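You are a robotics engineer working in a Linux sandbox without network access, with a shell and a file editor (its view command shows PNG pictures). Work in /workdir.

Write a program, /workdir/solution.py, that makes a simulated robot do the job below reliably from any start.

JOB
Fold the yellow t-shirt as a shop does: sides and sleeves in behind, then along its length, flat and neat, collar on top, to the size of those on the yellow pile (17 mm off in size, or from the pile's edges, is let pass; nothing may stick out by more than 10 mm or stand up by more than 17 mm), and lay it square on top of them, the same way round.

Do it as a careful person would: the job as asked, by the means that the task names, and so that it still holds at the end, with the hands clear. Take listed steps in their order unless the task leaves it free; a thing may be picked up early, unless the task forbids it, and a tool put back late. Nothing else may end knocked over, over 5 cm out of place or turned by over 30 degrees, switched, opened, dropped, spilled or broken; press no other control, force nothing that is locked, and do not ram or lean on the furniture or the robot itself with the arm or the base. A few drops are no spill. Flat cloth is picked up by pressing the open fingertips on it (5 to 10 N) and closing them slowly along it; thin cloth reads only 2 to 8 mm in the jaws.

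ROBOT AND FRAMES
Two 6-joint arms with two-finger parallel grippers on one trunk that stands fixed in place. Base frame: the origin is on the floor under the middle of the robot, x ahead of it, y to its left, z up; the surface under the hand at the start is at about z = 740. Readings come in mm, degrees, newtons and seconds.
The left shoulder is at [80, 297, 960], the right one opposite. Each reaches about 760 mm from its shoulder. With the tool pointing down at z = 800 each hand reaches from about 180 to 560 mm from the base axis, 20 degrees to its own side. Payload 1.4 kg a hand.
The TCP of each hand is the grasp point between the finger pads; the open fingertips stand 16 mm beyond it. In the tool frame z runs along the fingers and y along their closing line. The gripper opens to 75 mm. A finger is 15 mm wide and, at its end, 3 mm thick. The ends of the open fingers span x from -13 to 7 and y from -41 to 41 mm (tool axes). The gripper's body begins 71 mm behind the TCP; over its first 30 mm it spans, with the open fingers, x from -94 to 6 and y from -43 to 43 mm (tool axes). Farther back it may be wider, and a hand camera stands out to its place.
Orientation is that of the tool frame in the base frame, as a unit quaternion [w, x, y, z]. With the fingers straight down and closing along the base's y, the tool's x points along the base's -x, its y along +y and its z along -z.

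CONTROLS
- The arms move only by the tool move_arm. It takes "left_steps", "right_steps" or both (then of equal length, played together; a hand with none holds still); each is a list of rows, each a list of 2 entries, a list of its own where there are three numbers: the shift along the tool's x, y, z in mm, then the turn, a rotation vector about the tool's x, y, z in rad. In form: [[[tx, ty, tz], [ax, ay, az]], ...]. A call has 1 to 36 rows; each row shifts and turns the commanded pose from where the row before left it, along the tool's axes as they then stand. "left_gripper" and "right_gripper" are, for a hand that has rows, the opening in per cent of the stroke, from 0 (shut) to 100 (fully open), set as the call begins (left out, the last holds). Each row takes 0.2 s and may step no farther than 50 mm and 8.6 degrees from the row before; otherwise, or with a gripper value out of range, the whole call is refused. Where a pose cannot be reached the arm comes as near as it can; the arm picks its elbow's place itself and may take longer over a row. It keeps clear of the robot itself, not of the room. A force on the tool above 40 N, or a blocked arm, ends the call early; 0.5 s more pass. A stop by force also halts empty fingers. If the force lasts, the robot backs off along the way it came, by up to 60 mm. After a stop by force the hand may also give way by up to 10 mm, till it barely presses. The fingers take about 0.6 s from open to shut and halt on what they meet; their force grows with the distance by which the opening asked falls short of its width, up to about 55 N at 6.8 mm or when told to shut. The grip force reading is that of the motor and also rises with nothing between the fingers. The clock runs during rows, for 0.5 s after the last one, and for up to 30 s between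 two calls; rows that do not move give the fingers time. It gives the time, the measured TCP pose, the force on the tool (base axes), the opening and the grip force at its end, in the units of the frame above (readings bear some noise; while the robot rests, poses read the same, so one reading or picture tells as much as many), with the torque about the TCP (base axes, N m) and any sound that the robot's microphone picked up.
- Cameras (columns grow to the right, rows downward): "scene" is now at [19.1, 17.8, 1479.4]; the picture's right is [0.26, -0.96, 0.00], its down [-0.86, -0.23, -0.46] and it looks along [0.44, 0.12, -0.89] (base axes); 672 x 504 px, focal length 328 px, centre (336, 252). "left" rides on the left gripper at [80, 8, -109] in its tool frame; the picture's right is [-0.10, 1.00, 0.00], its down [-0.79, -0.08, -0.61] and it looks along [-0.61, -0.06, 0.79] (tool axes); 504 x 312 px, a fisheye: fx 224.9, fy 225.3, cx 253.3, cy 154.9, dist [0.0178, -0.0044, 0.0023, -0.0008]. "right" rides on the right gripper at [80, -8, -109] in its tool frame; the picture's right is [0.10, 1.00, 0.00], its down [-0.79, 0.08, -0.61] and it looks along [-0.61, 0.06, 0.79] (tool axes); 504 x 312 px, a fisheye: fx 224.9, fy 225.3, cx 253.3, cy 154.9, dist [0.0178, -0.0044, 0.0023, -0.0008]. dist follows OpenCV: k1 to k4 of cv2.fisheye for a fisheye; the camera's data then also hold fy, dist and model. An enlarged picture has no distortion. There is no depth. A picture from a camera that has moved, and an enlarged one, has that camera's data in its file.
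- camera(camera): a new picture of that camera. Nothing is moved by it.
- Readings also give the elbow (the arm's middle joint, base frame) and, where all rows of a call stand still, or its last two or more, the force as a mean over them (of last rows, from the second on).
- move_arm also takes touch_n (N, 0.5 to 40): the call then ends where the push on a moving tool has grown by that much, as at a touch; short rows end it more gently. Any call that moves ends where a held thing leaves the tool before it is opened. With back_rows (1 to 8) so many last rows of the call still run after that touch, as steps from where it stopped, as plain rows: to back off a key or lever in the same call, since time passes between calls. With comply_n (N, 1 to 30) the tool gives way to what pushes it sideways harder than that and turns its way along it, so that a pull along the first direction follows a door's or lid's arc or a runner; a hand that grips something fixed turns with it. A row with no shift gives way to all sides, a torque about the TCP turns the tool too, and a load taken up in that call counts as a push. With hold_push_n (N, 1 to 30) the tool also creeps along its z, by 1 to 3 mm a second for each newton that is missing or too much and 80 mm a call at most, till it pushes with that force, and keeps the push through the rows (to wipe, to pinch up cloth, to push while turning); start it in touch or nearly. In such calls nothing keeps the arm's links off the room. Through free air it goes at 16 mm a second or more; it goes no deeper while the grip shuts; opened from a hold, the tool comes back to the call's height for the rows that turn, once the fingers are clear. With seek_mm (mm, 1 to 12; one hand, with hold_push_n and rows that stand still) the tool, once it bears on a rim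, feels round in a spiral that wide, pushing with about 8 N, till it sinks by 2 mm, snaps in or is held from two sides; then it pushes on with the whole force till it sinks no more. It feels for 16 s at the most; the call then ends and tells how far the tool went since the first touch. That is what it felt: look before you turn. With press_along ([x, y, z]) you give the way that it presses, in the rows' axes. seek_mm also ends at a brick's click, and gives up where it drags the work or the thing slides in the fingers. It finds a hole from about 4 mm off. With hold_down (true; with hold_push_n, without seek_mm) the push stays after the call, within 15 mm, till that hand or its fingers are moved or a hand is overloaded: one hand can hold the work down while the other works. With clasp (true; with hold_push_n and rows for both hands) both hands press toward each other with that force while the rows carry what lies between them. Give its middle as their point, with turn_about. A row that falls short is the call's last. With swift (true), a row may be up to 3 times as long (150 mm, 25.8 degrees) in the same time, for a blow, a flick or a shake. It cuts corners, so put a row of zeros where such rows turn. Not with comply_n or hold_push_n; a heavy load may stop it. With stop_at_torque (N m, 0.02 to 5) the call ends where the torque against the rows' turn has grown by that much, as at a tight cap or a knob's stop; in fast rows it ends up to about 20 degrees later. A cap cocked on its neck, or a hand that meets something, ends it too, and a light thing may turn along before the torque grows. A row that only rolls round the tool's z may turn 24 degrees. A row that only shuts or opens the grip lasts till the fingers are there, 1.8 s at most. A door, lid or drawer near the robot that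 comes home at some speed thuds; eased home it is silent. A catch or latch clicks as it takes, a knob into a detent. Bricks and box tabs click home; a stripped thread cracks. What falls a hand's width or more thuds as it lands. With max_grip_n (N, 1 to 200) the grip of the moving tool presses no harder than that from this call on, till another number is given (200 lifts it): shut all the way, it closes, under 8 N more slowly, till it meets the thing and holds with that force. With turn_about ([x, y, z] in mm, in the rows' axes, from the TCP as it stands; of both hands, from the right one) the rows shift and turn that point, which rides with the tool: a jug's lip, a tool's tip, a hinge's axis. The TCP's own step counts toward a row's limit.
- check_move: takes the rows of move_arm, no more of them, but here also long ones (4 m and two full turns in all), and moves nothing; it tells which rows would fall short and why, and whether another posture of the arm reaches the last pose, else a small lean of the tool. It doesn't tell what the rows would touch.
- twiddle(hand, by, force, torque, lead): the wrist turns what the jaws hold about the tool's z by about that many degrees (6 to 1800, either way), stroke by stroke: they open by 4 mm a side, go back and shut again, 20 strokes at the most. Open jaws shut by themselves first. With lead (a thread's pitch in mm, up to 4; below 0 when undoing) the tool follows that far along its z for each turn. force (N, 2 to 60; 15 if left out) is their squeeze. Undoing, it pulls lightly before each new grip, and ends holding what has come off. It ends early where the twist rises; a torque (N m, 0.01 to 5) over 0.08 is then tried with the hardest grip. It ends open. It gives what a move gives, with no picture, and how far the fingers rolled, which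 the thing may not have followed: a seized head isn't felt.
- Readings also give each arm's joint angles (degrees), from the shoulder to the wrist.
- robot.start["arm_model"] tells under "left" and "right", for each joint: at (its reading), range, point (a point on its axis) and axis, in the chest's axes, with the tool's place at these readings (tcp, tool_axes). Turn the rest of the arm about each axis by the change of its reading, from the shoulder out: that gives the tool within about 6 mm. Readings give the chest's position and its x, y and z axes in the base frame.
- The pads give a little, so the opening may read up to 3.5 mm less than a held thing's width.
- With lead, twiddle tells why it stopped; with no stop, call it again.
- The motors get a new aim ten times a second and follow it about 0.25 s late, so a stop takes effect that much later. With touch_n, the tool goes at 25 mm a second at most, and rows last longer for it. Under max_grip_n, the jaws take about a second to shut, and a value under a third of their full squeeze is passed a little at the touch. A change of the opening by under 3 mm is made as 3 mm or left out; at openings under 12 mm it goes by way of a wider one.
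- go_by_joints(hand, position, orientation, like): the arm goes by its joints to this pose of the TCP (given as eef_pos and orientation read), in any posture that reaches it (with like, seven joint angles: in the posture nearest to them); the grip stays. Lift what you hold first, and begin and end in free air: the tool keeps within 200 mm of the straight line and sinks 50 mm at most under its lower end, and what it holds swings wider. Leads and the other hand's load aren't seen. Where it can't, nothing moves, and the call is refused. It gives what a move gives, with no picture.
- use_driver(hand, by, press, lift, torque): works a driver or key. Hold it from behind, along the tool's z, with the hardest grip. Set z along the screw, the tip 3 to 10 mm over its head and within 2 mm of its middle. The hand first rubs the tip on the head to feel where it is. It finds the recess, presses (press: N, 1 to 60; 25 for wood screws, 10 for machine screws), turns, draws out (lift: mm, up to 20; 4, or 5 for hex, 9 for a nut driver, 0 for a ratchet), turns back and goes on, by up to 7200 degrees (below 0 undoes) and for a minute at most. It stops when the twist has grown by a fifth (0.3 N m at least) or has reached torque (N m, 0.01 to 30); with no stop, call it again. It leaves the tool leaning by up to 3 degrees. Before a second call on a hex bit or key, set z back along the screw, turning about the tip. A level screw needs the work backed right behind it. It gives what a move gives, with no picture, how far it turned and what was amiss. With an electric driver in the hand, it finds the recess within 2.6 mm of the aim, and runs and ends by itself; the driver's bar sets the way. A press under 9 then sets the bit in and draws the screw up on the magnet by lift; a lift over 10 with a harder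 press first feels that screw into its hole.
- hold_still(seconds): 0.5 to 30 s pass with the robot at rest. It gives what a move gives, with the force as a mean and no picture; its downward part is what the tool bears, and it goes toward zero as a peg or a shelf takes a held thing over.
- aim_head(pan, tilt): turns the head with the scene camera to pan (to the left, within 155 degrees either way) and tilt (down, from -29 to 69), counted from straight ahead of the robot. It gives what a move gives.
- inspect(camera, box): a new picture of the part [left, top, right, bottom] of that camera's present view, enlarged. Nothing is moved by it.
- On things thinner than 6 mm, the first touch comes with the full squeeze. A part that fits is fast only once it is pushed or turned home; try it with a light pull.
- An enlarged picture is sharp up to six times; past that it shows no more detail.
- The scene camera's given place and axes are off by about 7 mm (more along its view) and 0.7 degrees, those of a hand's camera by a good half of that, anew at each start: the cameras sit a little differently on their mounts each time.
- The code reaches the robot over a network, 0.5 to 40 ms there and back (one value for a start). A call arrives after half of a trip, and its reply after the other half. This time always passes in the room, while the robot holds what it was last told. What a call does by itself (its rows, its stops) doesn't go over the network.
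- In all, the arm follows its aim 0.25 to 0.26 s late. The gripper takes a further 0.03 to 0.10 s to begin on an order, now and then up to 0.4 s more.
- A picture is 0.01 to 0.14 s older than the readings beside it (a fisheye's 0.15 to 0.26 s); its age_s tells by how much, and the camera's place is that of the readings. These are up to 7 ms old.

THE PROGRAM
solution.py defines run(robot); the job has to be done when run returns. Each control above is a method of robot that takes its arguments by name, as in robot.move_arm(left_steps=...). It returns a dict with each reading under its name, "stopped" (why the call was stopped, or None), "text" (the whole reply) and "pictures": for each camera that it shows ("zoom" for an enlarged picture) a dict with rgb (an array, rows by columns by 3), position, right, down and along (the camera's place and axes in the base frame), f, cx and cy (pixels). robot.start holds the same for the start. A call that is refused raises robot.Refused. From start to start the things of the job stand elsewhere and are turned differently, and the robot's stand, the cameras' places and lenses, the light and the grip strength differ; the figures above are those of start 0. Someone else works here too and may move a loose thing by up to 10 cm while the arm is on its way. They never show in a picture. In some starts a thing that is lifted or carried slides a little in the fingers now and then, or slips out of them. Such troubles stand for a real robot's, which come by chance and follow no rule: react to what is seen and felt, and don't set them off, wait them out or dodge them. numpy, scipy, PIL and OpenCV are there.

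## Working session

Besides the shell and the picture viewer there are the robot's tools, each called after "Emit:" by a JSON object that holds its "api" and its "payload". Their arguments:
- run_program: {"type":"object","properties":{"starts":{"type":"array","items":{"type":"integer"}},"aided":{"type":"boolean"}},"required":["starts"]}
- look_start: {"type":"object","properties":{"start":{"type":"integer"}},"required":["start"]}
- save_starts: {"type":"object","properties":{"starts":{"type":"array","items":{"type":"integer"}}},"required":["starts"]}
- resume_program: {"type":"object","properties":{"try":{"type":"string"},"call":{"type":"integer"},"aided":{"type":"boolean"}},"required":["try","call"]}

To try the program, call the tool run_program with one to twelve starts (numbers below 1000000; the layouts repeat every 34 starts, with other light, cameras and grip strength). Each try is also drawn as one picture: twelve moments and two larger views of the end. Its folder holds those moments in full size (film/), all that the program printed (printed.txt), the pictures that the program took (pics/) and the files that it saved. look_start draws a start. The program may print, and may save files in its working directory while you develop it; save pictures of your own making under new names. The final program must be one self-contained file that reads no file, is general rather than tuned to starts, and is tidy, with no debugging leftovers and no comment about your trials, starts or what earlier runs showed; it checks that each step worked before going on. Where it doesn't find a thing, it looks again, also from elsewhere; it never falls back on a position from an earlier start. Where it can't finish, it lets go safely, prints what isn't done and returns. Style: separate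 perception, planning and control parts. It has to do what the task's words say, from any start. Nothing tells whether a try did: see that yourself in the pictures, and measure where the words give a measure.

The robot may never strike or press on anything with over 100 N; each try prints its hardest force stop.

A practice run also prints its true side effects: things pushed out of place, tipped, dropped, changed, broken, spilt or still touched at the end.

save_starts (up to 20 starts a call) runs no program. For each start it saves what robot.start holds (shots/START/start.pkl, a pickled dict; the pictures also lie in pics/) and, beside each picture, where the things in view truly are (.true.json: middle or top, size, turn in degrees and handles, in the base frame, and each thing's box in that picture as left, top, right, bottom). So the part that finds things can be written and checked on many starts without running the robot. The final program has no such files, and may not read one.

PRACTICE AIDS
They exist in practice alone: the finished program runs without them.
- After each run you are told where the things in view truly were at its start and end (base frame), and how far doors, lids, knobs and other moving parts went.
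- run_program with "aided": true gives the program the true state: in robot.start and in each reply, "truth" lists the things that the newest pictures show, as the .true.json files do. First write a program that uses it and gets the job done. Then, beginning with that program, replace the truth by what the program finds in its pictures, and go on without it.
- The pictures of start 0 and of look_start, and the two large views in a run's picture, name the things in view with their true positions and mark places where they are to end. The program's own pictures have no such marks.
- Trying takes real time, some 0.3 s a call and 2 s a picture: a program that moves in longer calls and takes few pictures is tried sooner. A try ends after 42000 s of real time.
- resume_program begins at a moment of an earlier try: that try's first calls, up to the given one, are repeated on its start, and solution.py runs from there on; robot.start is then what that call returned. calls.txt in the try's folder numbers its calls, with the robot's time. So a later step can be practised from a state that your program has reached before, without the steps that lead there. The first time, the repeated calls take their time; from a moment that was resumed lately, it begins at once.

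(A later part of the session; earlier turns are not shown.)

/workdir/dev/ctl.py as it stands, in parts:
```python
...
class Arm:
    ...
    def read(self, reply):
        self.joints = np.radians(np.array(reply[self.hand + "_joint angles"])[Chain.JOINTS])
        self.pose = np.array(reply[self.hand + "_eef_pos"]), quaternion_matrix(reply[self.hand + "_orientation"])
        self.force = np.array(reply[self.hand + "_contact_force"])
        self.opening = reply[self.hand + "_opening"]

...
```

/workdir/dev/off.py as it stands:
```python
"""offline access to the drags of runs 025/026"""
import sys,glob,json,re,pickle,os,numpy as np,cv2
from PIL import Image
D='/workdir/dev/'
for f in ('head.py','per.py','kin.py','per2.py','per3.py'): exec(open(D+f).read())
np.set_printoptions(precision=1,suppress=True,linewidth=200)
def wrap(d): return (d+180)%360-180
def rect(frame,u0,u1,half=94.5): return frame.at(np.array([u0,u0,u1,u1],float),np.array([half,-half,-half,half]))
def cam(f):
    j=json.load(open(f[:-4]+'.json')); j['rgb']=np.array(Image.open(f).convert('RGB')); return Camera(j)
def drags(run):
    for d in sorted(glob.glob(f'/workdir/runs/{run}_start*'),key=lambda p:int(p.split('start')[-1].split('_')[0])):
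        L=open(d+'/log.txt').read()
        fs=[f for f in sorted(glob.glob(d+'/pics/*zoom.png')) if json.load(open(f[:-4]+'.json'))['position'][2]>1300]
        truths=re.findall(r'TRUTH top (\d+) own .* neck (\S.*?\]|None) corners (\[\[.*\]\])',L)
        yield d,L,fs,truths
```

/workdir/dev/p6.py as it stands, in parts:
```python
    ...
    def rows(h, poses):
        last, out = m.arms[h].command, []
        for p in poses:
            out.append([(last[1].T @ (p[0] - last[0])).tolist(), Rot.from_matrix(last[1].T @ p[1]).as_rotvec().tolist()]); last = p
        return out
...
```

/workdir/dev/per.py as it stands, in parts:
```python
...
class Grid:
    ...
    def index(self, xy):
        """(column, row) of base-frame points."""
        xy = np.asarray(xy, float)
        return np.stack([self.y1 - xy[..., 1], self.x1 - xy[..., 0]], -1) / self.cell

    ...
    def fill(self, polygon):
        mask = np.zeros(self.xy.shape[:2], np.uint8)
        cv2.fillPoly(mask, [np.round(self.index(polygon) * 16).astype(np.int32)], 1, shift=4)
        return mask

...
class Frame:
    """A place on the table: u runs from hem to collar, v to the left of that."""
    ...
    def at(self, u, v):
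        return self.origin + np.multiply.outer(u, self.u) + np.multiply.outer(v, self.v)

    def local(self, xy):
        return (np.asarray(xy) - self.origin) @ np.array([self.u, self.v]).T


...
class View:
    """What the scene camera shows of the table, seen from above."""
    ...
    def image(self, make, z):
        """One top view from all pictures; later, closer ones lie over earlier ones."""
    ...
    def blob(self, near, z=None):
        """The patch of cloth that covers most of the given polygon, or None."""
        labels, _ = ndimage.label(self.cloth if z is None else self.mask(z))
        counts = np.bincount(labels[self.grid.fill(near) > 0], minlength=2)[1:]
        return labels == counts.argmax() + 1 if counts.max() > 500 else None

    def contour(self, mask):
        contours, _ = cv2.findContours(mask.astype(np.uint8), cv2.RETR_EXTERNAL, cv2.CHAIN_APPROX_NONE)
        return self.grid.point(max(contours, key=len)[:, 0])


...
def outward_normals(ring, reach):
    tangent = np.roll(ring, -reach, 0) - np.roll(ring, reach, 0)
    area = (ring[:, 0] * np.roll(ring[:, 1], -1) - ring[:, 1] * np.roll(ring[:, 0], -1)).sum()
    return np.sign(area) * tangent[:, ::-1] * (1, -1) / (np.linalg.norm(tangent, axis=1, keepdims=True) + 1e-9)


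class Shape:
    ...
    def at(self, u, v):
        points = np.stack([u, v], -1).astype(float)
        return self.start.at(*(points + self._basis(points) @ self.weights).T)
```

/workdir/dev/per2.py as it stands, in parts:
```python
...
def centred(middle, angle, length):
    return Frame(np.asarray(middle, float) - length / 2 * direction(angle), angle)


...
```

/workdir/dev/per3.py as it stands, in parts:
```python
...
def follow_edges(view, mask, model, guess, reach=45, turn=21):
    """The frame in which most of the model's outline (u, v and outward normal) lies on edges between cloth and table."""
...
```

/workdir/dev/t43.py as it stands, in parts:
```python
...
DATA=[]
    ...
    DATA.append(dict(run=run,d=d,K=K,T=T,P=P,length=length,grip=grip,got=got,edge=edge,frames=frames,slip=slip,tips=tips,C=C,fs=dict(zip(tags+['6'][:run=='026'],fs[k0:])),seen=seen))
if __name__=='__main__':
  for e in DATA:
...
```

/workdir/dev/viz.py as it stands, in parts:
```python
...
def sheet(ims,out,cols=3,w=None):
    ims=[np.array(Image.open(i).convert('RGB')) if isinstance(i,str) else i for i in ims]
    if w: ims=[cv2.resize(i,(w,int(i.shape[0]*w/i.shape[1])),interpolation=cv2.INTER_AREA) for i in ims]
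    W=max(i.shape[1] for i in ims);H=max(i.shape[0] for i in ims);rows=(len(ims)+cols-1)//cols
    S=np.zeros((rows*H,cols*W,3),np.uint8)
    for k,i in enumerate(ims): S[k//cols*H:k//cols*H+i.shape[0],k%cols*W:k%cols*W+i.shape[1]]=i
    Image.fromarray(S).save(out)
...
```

View /tmp/a.png

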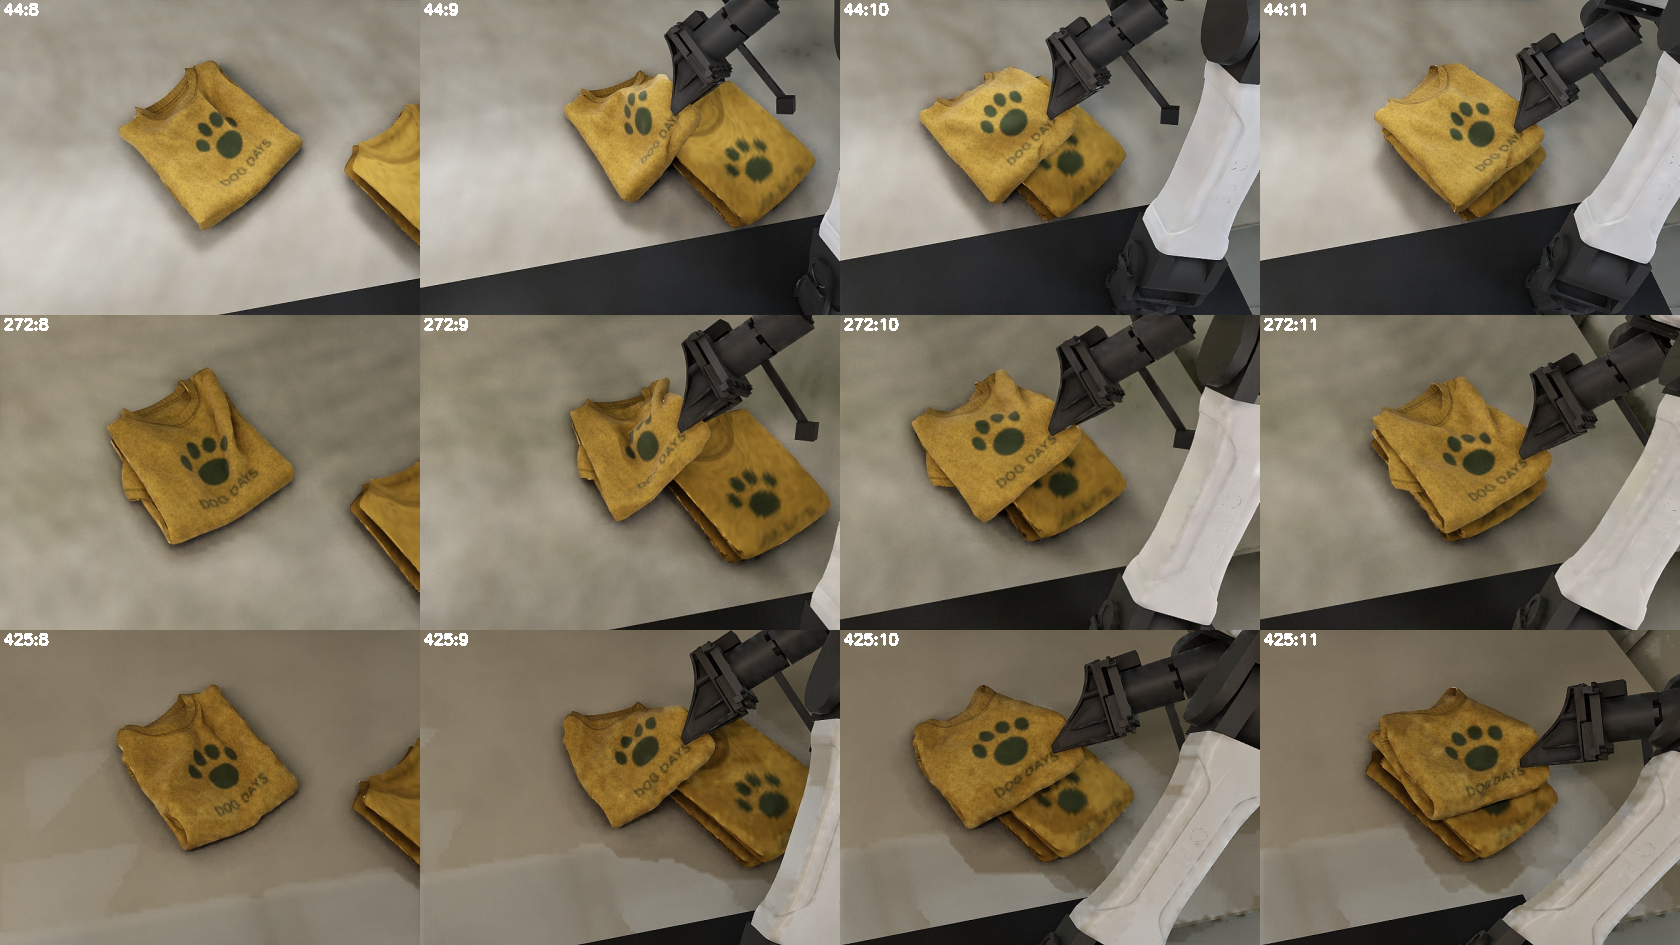

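```bash
cd /workdir/dev; cat > t44.py <<'E'
exec(open('/workdir/dev/t43.py').read().split("if __name__")[0])
from viz import sheet
ims=[];rows=[]
def rigid(a,b):
    p,q=a-a.mean(0),b-b.mean(0); t=np.degrees(np.arctan2((p[:,0]*q[:,1]-p[:,1]*q[:,0]).sum(),(p*q).sum()))
    return Frame(b.mean(0)-Frame((0,0),t).at(*a.mean(0)),t)
for e in DATA:
    K,P,T=e['K'],e['P'],e['T']
    v7=View([cam(e['fs']['7'])],754); Q=centred(T.at(e['length']/2,0),T.angle,220)
    free=v7.grid.fill(rect(Q,-20,235,112))==0
    m7=v7.blob(rect(K,0,195))&free
    ring=K.local(v7.contour(m7)); model=np.c_[ring,outward_normals(ring,5)]
    model=model[(ring[:,0]>125)&(ring[:,1]>10)][::2]
    M=np.array([200.,60])
    out=[]
    for t in ('a','b'):
        if t not in e['fs']: continue
        v=View([cam(e['fs'][t])],754); tip=e['tips'][t][:2]
        guess=Frame((0,0),T.angle-(12 if t=='a' else 0)); guess=Frame(tip-guess.at(*(e['grip']+(12,12))),guess.angle)
        mask=v.blob(rect(guess,60,200,70))
        H,share=follow_edges(v,mask,model,guess,45,24)
        out.append((t,P.local(H.at(*M)-e['seen']),H.angle-P.angle,share))
        img=v.image(lambda r:r,754).copy()
        for p in v.grid.index(H.at(*model[:,:2].T)): cv2.circle(img,tuple(np.round(p).astype(int)),1,(0,0,255),-1)
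        c=np.round(v.grid.index(guess.at(130,0))).astype(int); im=img[c[1]-130:c[1]+130,c[0]-130:c[0]+130].copy(); cv2.putText(im,e['d'][-3:]+t,(3,14),0,.5,(255,255,255),2); ims.append(im)
    # truth
    a=np.vstack([e['C']['7'][0][1:,:2],e['C']['7'][1][:2]]); Kp=Frame(P.local(K.origin-e['seen']),K.angle-P.angle)
    res={}
    for t in e['C']:
        b=np.vstack([e['C'][t][0][1:,:2],e['C'][t][1][:2]]); F=rigid(Kp.local(a),b); G=rigid(Kp.local(a)[[1,3]],b[[1,3]])
        res[t]=(F,G)
    F,G=res['d']; tb=P.local(e['tips']['b'][:2]-e['seen']); td=P.local(e['tips']['d'][:2]-e['seen'])
    print(e['d'][-12:],' '.join(f"{t} M {m} ang {an:.0f} sh {s:.2f} true {res[t][1].at(*M)}" for t,m,an,s in out),'| tipb',tb,'tipd',td,'d: M',G.at(*M),F.at(*M),'ang %.1f'%F.angle,'centre',F.at(e['length']/2,0))
    rows.append(np.r_[out[-1][1],tb,td,F.at(*M),F.angle,res['b'][1].at(*M),e['length']])
sheet(ims,'/tmp/a.png',6); np.save('/tmp/rows.npy',rows)
E
python3 t44.py
```

```text
/025_start44 a M [228.3 133.4] ang -10 sh 0.92 true [226.2 127. ] b M [161.2  92.6] ang -14 sh 0.92 true [161.6  89.2] | tipb [-0.1  2.3] tipd [-68.9 -51.7] d: M [112.1  53.3] [108.8  52. ] ang -6.5 centre [17.6  2. ]
025_start206 a M [210.  130.3] ang -16 sh 0.93 true [208.5 127. ] b M [137.3 114.2] ang 1 sh 0.81 true [133.8 113.5] | tipb [-31.6  -2.6] tipd [-87.8 -68. ] d: M [75.5 82.3] [74.6 71.8] ang 0.2 centre [ 4.3 11.6]
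025_start257 a M [219.1  12.6] ang -70 sh 0.54 true [205.7 157.1] b M [158.2  93. ] ang 3 sh 0.80 true [159.5  90.7] | tipb [ 12.5 -28.2] tipd [-67.9 -50.5] d: M [94.9 55.7] [102.2  50.5] ang -2.7 centre [10.  -5.2]
025_start272 a M [221.7 132.5] ang -10 sh 1.00 true [219.5 130.1] b M [150.9 110.9] ang -3 sh 0.88 true [148.4 106.8] | tipb [4.4 4.6] tipd [-63.7 -53.4] d: M [96.7 68. ] [94.3 64. ] ang -2.8 centre [4.  8.3]
025_start311 a M [224.6 165. ] ang -4 sh 0.80 true [220.6 162.1] b M [146.5 132.3] ang -3 sh 0.79 true [142.4 128. ] | tipb [ 6.7 12.9] tipd [-49.8 -54.4] d: M [100.9  81.3] [102.4  80. ] ang 2.0 centre [20.  17.2]
025_start390 a M [221.2 158.2] ang 6 sh 0.90 true [224.3 152.7] b M [166.7  88.8] ang -6 sh 0.81 true [166.2  86.3] | tipb [  9.4 -13.5] tipd [-72.6 -53.3] d: M [117.2  46.6] [115.1  45. ] ang -8.9 centre [18.4 -0.6]
025_start425 a M [242.9 116.9] ang -22 sh 0.98 true [249.2 110.3] b M [179.7  62.3] ang -27 sh 0.75 true [178.8  60.1] | tipb [3.2 9.7] tipd [-66.  -50.4] d: M [123.4  20.2] [135.4  25.5] ang -18.2 centre [34.  -4.3]
026_start551 b M [146.9  91.7] ang -1 sh 0.76 true [143.9  91.5] | tipb [-17.3 -19.2] tipd [-85.8 -62.5] d: M [89.2 53.8] [87.2 56.4] ang 0.2 centre [13.3 -3.8]
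026_start590 b M [152.6  94.5] ang 1 sh 0.87 true [136.8  92.8] | tipb [ 12.4 -28.9] tipd [-64.9 -62.6] d: M [100.8  47.3] [98.4 46.3] ang -4.3 centre [ 7.6 -6.9]
026_start637 b M [148.3 104.2] ang 3 sh 0.85 true [139.2 103.4] | tipb [  7.3 -24. ] tipd [-59.7 -74.1] d: M [95.8 58.6] [94.8 58.4] ang 0.1 centre [ 9.4 -1.8]
026_start696 b M [139.7 111.3] ang 25 sh 0.64 true [140.6  95.1] | tipb [ 11.1 -28.6] tipd [-62.6 -69.8] d: M [98.9 58.4] [94.4 56.7] ang -0.1 centre [ 5.2 -3.1]
026_start731 b M [137.3 123. ] ang -3 sh 0.83 true [139.7 115.5] | tipb [-14.9   1.4] tipd [-61.7 -63. ] d: M [97.3 85.5] [92.9 84.1] ang 3.3 centre [13.5 19.5]
026_start751 b M [175.2  45.2] ang -15 sh 0.75 true [180.4  47.6] | tipb [ 11.9 -25.1] tipd [-62.7 -64.8] d: M [119.3  33.5] [116.3  28. ] ang -9.3 centre [ 21.8 -17.3]
026_start804 b M [163.6  91.2] ang -6 sh 0.96 true [163.   89.1] | tipb [ 1.1 -9.8] tipd [-64.9 -59.9] d: M [115.6  57.4] [117.3  54. ] ang -4.2 centre [23.6  0.8]
026_start844 b M [148.8  99.6] ang -2 sh 0.83 true [140.8  97.2] | tipb [ 0.6 -7.7] tipd [-62.3 -58.6] d: M [99.7 62.5] [99.9 62.2] ang -0.3 centre [14.1  2.7]
```

View /tmp/a.png

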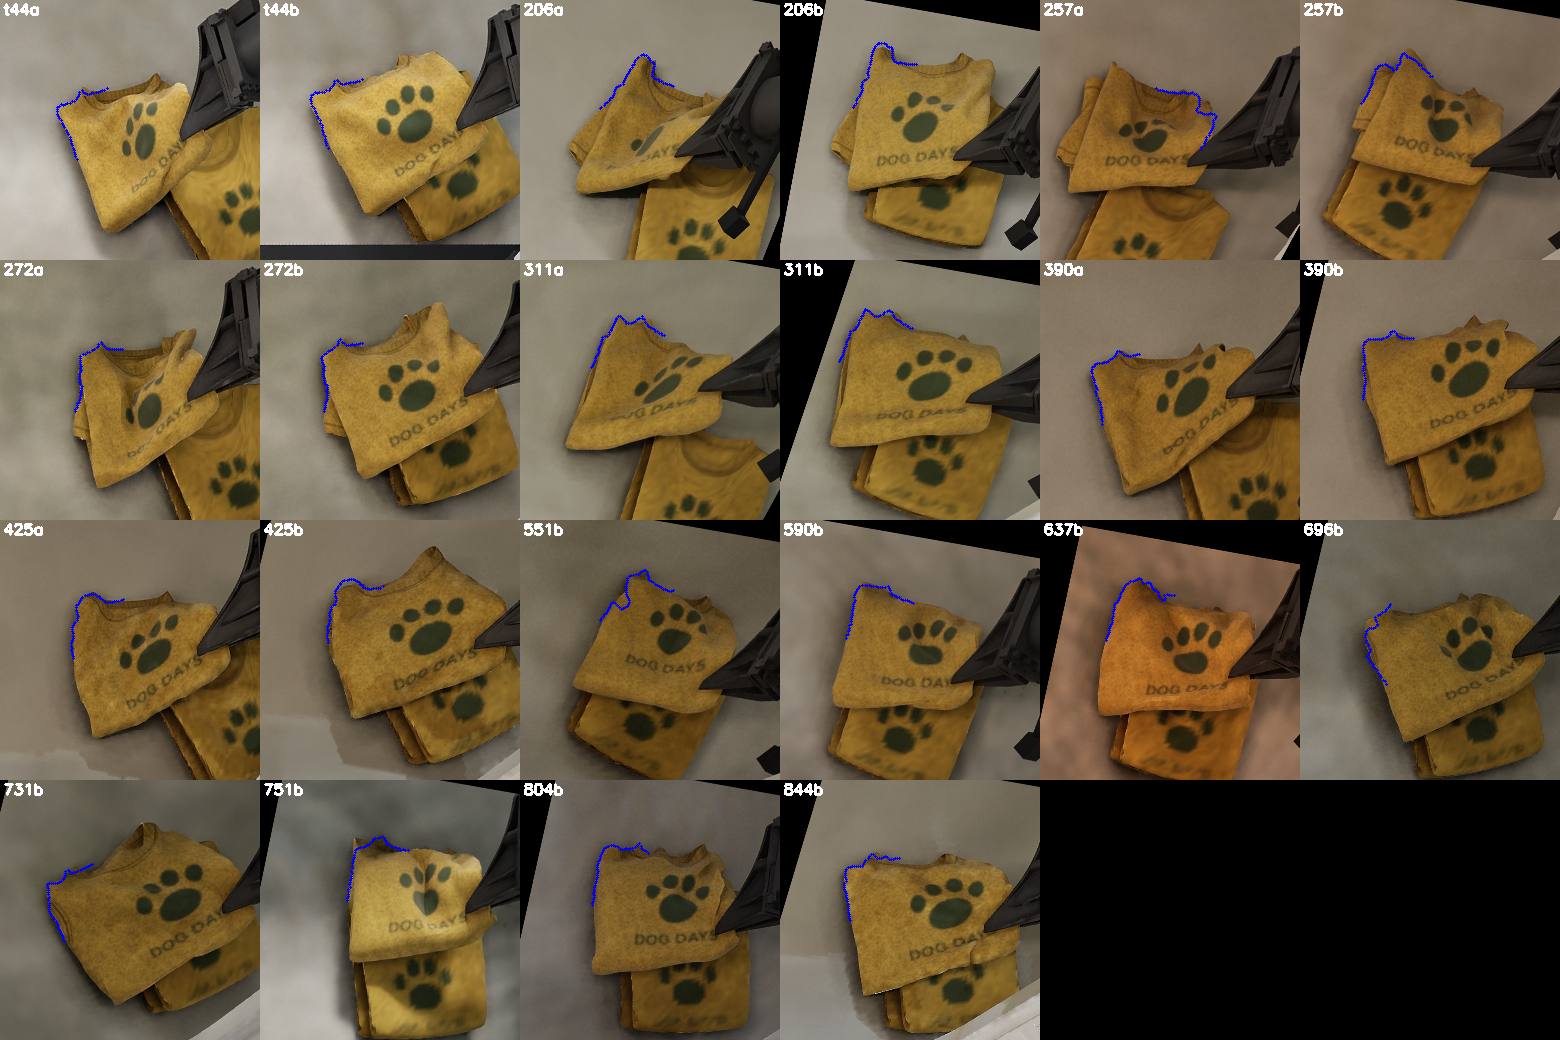

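```bash
which gcc cc g++ clang tcc rustc go as ld; python3 -c "
import importlib
for m in ('numba','jax','torch','mujoco','cffi','Cython','matplotlib','sklearn','numexpr','taichi','warp'):
    try: importlib.import_module(m); print(m,'yes')
    except Exception as e: print(m,'no')
import numpy,scipy,cv2,sys; print(numpy.__version__,scipy.__version__,cv2.__version__,sys.version)"; nproc; free -g
```

```text
numba no
jax no
torch no
mujoco yes
cffi no
Cython no
matplotlib no
sklearn no
numexpr no
taichi no
warp no
2.3.5 1.16.1 4.12.0 3.13.15 (main, Aug  5 2026, 12:25:43) [GCC 15.3.0]
2
               total        used        free      shared  buff/cache   available
Mem:               3           0           3           0           0           3
Swap:              0           0           0
which: no cc in (/usr/local/sbin:/usr/local/bin:/usr/sbin:/usr/bin:/sbin:/bin)
which: no g++ in (/usr/local/sbin:/usr/local/bin:/usr/sbin:/usr/bin:/sbin:/bin)
which: no clang in (/usr/local/sbin:/usr/local/bin:/usr/sbin:/usr/bin:/sbin:/bin)
which: no tcc in (/usr/local/sbin:/usr/local/bin:/usr/sbin:/usr/bin:/sbin:/bin)
which: no rustc in (/usr/local/sbin:/usr/local/bin:/usr/sbin:/usr/bin:/sbin:/bin)
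which: no go in (/usr/local/sbin:/usr/local/bin:/usr/sbin:/usr/bin:/sbin:/bin)
which: no as in (/usr/local/sbin:/usr/local/bin:/usr/sbin:/usr/bin:/sbin:/bin)
which: no ld in (/usr/local/sbin:/usr/local/bin:/usr/sbin:/usr/bin:/sbin:/bin)
```

```bash
cd /workdir/dev
cat > sheet.py <<'E'
"""stand-in model: a stiff sheet dragged by one point over a box. pile frame, mm, weight units (whole sheet weighs 1)"""
import numpy as np
f32=np.float32
NU,NV,LEN,WID=16,13,222.,184.
U,V=np.meshgrid(np.linspace(3,LEN+3,NU),np.linspace(-WID/2,WID/2,NV),indexing='ij'); N=NU*NV; du,dv=LEN/(NU-1),WID/(NV-1)
idx=np.arange(N).reshape(NU,NV)
pairs=np.vstack([np.c_[a.ravel(),b.ravel()] for a,b in((idx[:-1],idx[1:]),(idx[:,:-1],idx[:,1:]),(idx[:-1,:-1],idx[1:,1:]),(idx[:-1,1:],idx[1:,:-1]))])
from scipy import sparse
Dm=sparse.csr_matrix((np.tile([-1,1],len(pairs)).astype(f32),(np.repeat(np.arange(len(pairs)),2),pairs.ravel())),shape=(len(pairs),N)); Dt=Dm.T.tocsr()
flat=np.c_[U.ravel(),V.ravel()]; rest=np.linalg.norm(flat[pairs[:,0]]-flat[pairs[:,1]],axis=1).astype(f32)[:,None]
def d1(n,h): return (np.eye(n)[1:]-np.eye(n)[:-1])/h
def d2(n,h): return d1(n-1,h)@d1(n,h)
Luu=np.kron(d2(NU,du),np.eye(NV)); Lvv=np.kron(np.eye(NU),d2(NV,dv)); Luv=np.kron(d1(NU,du),d1(NV,dv))
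def weights(u,v):
    a=np.maximum(0,1-np.abs(U-u)/du)*np.maximum(0,1-np.abs(V-v)/dv); return (a/a.sum()).ravel().astype(f32)
class Sheet:
    R=9.
    def __init__(s,origin,angle,grip,c=50,mu=.6,mup=.8,seed=0,rough=.25,twist=1.):
        n=len(angle); s.n=n; rng=np.random.default_rng(seed); a=np.radians(angle)
        s.x=np.zeros((3,N,n),f32)
        s.x[0]=origin[:,0]+np.outer(flat[:,0],np.cos(a))-np.outer(flat[:,1],np.sin(a)); s.x[1]=origin[:,1]+np.outer(flat[:,0],np.sin(a))+np.outer(flat[:,1],np.cos(a)); s.x[2]=s.R
        s.v=np.zeros_like(s.x); s.w=weights(*grip); s.mu,s.mup=mu,mup
        s.B=((Luu.T@Luu+Lvv.T@Lvv+2*twist*Luv.T@Luv)/N).astype(f32); s.c3=((np.ones(n)*c*np.exp(rng.normal(0,.4*rough,n)))**3).astype(f32)
        bump=np.exp(-((flat[:,None]-rng.uniform((0,-92),(225,92),(8,2)))**2).sum(-1)/(2*45**2))
        s.g=((1+.3*(flat[:,:1]>100))*np.exp(bump@rng.normal(0,rough,(8,n)))).astype(f32); s.g/=s.g.sum(0)
        s.fr=np.exp(bump@rng.normal(0,rough/2,(8,n))).astype(f32)
        s.tip=s.at(*grip); s.k=f32(.45); s.m=f32(3.0+25*(c/50)**3*50**3/N/du**4*2.5/4)
    def at(s,u,v): return np.einsum('i,kin->nk',weights(u,v),s.x)
    def move(s,end,speed=.03,hold=True):
        steps=int(max(np.linalg.norm(end-s.tip,axis=1).max()/speed,150)); a=s.tip.copy(); x,v=s.x,s.v; on=np.nonzero(s.w)[0]; w=s.w[on]
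        for i in range(steps):
            tip=(a+(end-a)*(i+1)/steps).T.astype(f32)
            d=np.stack([Dm@x[k] for k in range(3)]); l=np.sqrt((d*d).sum(0)); d*=s.k*(rest/l-1)
            F=np.stack([Dt@d[k] for k in range(3)])-(s.B@x)*s.c3; F[2]-=s.g
            if hold: F[:,on]+=w[None,:,None]*(tip-np.einsum('i,kin->kn',w,x[:,on]))[:,None]*f32(1.)
            v+=F/s.m; v-=f32(.004)*(v-v.mean(1,keepdims=True)); v*=f32(.9995)
            o=np.stack([x[0]-np.clip(x[0],-110,110),x[1]-np.clip(x[1],-90,90),np.maximum(x[2]-38,0)]); dist=np.sqrt((o*o).sum(0))+f32(1e-6); o/=dist
            pen=np.maximum(s.R+4-dist,0)*f32(.3)/s.m; vn=(v*o).sum(0); pen=np.maximum(pen-f32(.2)*vn*(pen>0),0); t=v-vn*o; tl=np.sqrt((t*t).sum(0))+f32(1e-9)
            v+=pen*o-t*np.minimum(1,s.mup*s.fr*pen/tl)
            pen=np.maximum(s.R-x[2],0)*f32(.3)/s.m; pen=np.maximum(pen-f32(.2)*v[2]*(pen>0),0); v[2]+=pen; tl=np.sqrt(v[0]**2+v[1]**2)+f32(1e-9); v[:2]*=1-np.minimum(1,s.mu*s.fr*pen/tl)
            x+=v
        s.tip=end.copy()
    def pose(s):
        p=flat-flat.mean(0); q=s.x[:2]-s.x[:2].mean(1,keepdims=True)
        return s.x[:2].mean(1).T,np.degrees(np.arctan2(p[:,0]@q[1]-p[:,1]@q[0],p[:,0]@q[0]+p[:,1]@q[1]))
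if __name__=='__main__':
    import time; np.set_printoptions(precision=0,suppress=True,linewidth=200)
    grip=(50,-62)
    for c in (35,50,70):
        n=6; t0=time.time(); start=np.tile([212.,150],(n,1)); ang=np.array([-10,-5,0,5,10,20.]); a=np.radians(ang)
        o=start-np.c_[grip[0]*np.cos(a)-grip[1]*np.sin(a),grip[0]*np.sin(a)+grip[1]*np.cos(a)]
        S=Sheet(o,ang,grip,c=c,rough=0.)
        for tag,p in (('0',(212,150,30)),('1',(190,137,70)),('2',(150,112,100)),('a',(78,65,100)),('b',(3,2,100)),('c',(-30,-28,100)),('c',(-52,-50,76)),('d',(-62,-62,58))):
            S.move(np.tile(np.array(p,float),(n,1)))
            if tag in 'abd': print(c,tag,S.at(200,60).tolist() and ' '.join(str(x) for x in S.at(200,60)),S.pose()[1],'z',[round(float(S.at(*q)[2,2])) for q in((3,-92),(225,-92),(225,92),(3,92))])
        print(time.time()-t0,S.m)
E
OMP_NUM_THREADS=1 python3 sheet.py
```

```text
35 a [213. 144.   9.] [210. 149.   9.] [208. 153.   9.] [206. 157.   9.] [203. 161.   9.] [197. 168.   9.] [-7. -6. -4. -2. -0.  3.] z [128, 14, 9, 22]
35 b [152. 107.  23.] [151. 108.  23.] [151. 110.  26.] [149. 111.  27.] [147. 113.  27.] [145. 117.  27.] [-3. -3. -2. -1. -0.  1.] z [101, 10, 9, 10]
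35 d [90. 61. 51.] [89. 62. 51.] [88. 63. 51.] [87. 64. 51.] [85. 66. 51.] [83. 69. 51.] [-0.  0.  1.  1.  2.  3.] z [51, 50, 50, 51]
2.796915292739868 3.0671296
50 a [215. 145.   9.] [213. 150.   9.] [210. 154.   9.] [208. 159.   9.] [205. 163.   9.] [198. 171.   9.] [-8. -6. -4. -2. -0.  3.] z [131, 16, 9, 26]
50 b [150. 105.  22.] [151. 107.  24.] [150. 109.  25.] [148. 112.  26.] [146. 115.  27.] [143. 119.  27.] [-4. -3. -2. -1. -0.  2.] z [108, 12, 9, 20]
50 d [90. 60. 51.] [89. 61. 51.] [88. 62. 51.] [87. 64. 51.] [85. 66. 51.] [82. 69. 51.] [-0. -0.  0.  1.  2.  3.] z [51, 50, 50, 51]
2.7326772212982178 3.195713
70 a [218. 146.   9.] [215. 151.   9.] [212. 156.   9.] [209. 160.   9.] [205. 165.   9.] [198. 174.   9.] [-9. -6. -4. -2. -0.  4.] z [136, 20, 9, 33]
70 b [152. 104.  24.] [151. 107.  25.] [149. 109.  26.] [147. 113.  27.] [145. 116.  28.] [138. 121.  28.] [-4. -3. -2. -1.  0.  3.] z [113, 21, 9, 21]
70 d [91. 58. 51.] [89. 60. 51.] [87. 62. 51.] [86. 64. 51.] [85. 66. 51.] [81. 70. 51.] [-1. -0.  1.  1.  2.  4.] z [58, 51, 51, 51]
2.646395683288574 3.5370367
```

```bash
cd /workdir/dev; python3 - <<'E'
s=open('sheet.py').read()
s=s.replace("rough=.25,twist=1.):","rough=.25,twist=1.,clamp=(),shear=1.,soft=0.):")
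s=s.replace("s.w=weights(*grip);","s.W=np.array([weights(grip[0]+p[0],grip[1]+p[1]) for p in ((0,0),)+tuple(q[0] for q in clamp)]); s.off=np.array([(0,0,0)]+[q[1] for q in clamp],float); s.yaw=np.array(angle,float);")
s=s.replace("s.k=f32(.45);","s.k=np.where(rest>18,.45*shear,.45).astype(f32);")
s=s.replace("def move(s,end,speed=.03,hold=True):","def move(s,end,yaw=None,speed=.03,hold=True):\n        y0=s.yaw; s.yaw=y0 if yaw is None else yaw+0*y0")
s=s.replace("on=np.nonzero(s.w)[0]; w=s.w[on]","on=np.nonzero(s.W.sum(0))[0]; w=s.W[:,on]")
s=s.replace("if hold: F[:,on]+=w[None,:,None]*(tip-np.einsum('i,kin->kn',w,x[:,on]))[:,None]*f32(1.)",
"""if i%20==0:
                y=np.radians(y0+(s.yaw-y0)*i/steps); off=np.stack([np.outer(s.off[:,0],np.cos(y))-np.outer(s.off[:,1],np.sin(y)),np.outer(s.off[:,0],np.sin(y))+np.outer(s.off[:,1],np.cos(y)),np.outer(s.off[:,2],y*0+1)]).astype(f32)
            if hold: F[:,on]+=w.T@np.clip(tip[:,None]+off-w@x[:,on],-3,3)*f32(.7)""")
open('sheet.py','w').write(s[:s.index("if __name__")])
E
cat > t45.py <<'E'
from sheet import *
import time; np.set_printoptions(precision=0,suppress=True,linewidth=200)
def trial(name,grip=(50,-62),**k):
    n=4; start=np.tile([212.,150],(n,1)); ang=np.array([-20,-5,5,20.]); a=np.radians(ang)
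    o=start-np.c_[grip[0]*np.cos(a)-grip[1]*np.sin(a),grip[0]*np.sin(a)+grip[1]*np.cos(a)]
    S=Sheet(o,ang,grip,rough=0.,**k); print(name)
    for tag,p in (('0',(212,150,30)),('1',(190,137,70)),('2',(150,112,100)),('a',(78,65,100)),('b',(3,2,100)),('c',(-30,-28,100)),('c',(-52,-50,76)),('d',(-62,-62,58))):
        S.move(np.tile(np.array(p,float),(n,1)),yaw=ang*(tag in '012')*.7)
        if tag in 'abd': print('  ',tag,' '.join(str(x) for x in S.at(200,60)),S.pose()[1],'z',[round(float(S.at(*q)[2,2])) for q in((3,-92),(225,-92),(225,92),(3,92))])
edge=(((9,0),(9,0,0)),((-9,0),(-9,0,0)))
fin=edge+(((0,-12),(0,-5,11)),)
trial('mu1.2',mu=1.2,mup=1.5)
trial('mu.3',mu=.3,mup=1.2)
trial('edge',clamp=edge)
trial('fin',grip=(50,-70),clamp=fin)
trial('fin70',grip=(50,-70),clamp=fin,c=70)
trial('fin70 twist',grip=(50,-70),clamp=fin,c=70,twist=.2)
trial('shear',shear=.01)
trial('shear fin',shear=.01,grip=(50,-70),clamp=fin)
trial('shear fin mu',shear=.01,grip=(50,-70),clamp=fin,mu=.4,mup=1.2,c=70)
E
OMP_NUM_THREADS=1 python3 t45.py
```

```text
mu1.2
   a [226. 139.   9.] [218. 153.   9.] [212. 162.   9.] [201. 176.   9.] [-12.  -6.  -2.   4.] z [122, 12, 9, 9]
   b [162. 103.  20.] [162. 118.  15.] [191. 147.   9.] [147. 124.  20.] [-6. -1. -1.  2.] z [99, 9, 9, 9]
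   d [162. 105.  23.] [162. 121.  17.] [191. 147.   9.] [147. 125.  22.] [-5. -0. -1.  3.] z [51, 9, 9, 9]
mu.3
   a [219. 135.   9.] [212. 150.   9.] [207. 158.   9.] [197. 171.   9.] [-12.  -6.  -2.   4.] z [131, 17, 9, 26]
   b [210. 135.   9.] [152. 106.  22.] [187. 149.   9.] [145. 122.  24.] [-8. -4.  2.  2.] z [100, 9, 9, 9]
   d [211. 140.   9.] [89. 62. 51.] [189. 154.   9.] [83. 70. 51.] [-6.  0.  3.  3.] z [51, 9, 9, 9]
edge
   a [225. 135.   9.] [221. 146.   9.] [217. 153.   9.] [210. 163.   9.] [-12.  -8.  -5.  -1.] z [116, 17, 9, 9]
   b [151. 102.  23.] [151. 104.  23.] [150. 105.  23.] [150. 106.  24.] [-5. -4. -4. -3.] z [106, 16, 9, 20]
   d [90. 58. 51.] [90. 59. 51.] [89. 60. 51.] [89. 60. 51.] [-1. -1. -0. -0.] z [54, 50, 50, 51]
fin
   a [233. 121.   9.] [229. 132.   9.] [226. 139.   9.] [220. 150.   9.] [-16. -12. -10.  -6.] z [121, 44, 9, 11]
   b [161.  94.  21.] [160.  95.  23.] [159.  97.  22.] [157. 100.  23.] [-10.  -9.  -9.  -8.] z [118, 19, 9, 10]
   d [101.  51.  51.] [101.  52.  51.] [100.  53.  51.] [99. 53. 51.] [-6. -6. -5. -5.] z [73, 51, 50, 51]
fin70
   a [235. 129.   9.] [230. 141.   9.] [226. 148.   9.] [220. 159.   9.] [-14. -10.  -7.  -3.] z [122, 52, 9, 10]
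   b [162.  96.  24.] [160.  99.  25.] [159. 101.  25.] [157. 104.  25.] [-9. -8. -7. -6.] z [116, 38, 9, 18]
   d [103.  50.  51.] [101.  52.  51.] [101.  53.  51.] [100.  54.  51.] [-7. -6. -6. -5.] z [71, 51, 50, 51]
fin70 twist
   a [234. 126.   9.] [230. 137.   9.] [226. 144.   9.] [221. 155.   9.] [-15. -12.  -9.  -5.] z [121, 37, 9, 9]
   b [161.  96.  23.] [160.  98.  23.] [159.  99.  23.] [158. 101.  24.] [-10.  -9.  -8.  -8.] z [116, 19, 9, 16]
   d [102.  51.  51.] [100.  53.  51.] [100.  54.  51.] [100.  54.  51.] [-6. -6. -5. -5.] z [69, 50, 50, 51]
shear
   a [237. 144.   9.] [228. 160.   9.] [222. 170.   9.] [210. 184.   9.] [-12.  -6.  -2.   4.] z [125, 9, 9, 9]
   b [178. 114.  14.] [170. 121.  14.] [166. 127.  15.] [161. 138.  14.] [-6. -3. -1.  2.] z [100, 13, 9, 15]
   d [111.  72.  51.] [107.  78.  50.] [104.  81.  51.] [97. 89. 51.] [-2.  0.  1.  4.] z [51, 51, 45, 51]
shear fin
   a [246. 138.   9.] [239. 153.   9.] [234. 162.   9.] [224. 176.   9.] [-14.  -9.  -6.  -1.] z [116, 21, 9, 9]
   b [182. 104.  14.] [181. 110.  14.] [178. 115.  14.] [170. 117.  14.] [-10.  -8.  -7.  -5.] z [112, 20, 9, 9]
   d [122.  66.  48.] [120.  69.  49.] [119.  73.  50.] [118.  75.  50.] [-6. -5. -4. -3.] z [72, 51, 44, 51]
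shear fin mu
   a [244. 141.   9.] [237. 154.   9.] [232. 163.   9.] [223. 176.   9.] [-13.  -8.  -5.  -0.] z [119, 34, 9, 9]
   b [190. 106.  14.] [183. 112.  14.] [179. 117.  16.] [178. 125.  16.] [-11.  -8.  -6.  -5.] z [115, 25, 9, 19]
   d [130.  69.  49.] [127.  73.  50.] [125.  76.  50.] [124.  76.  49.] [-6. -5. -4. -4.] z [70, 51, 46, 51]
```

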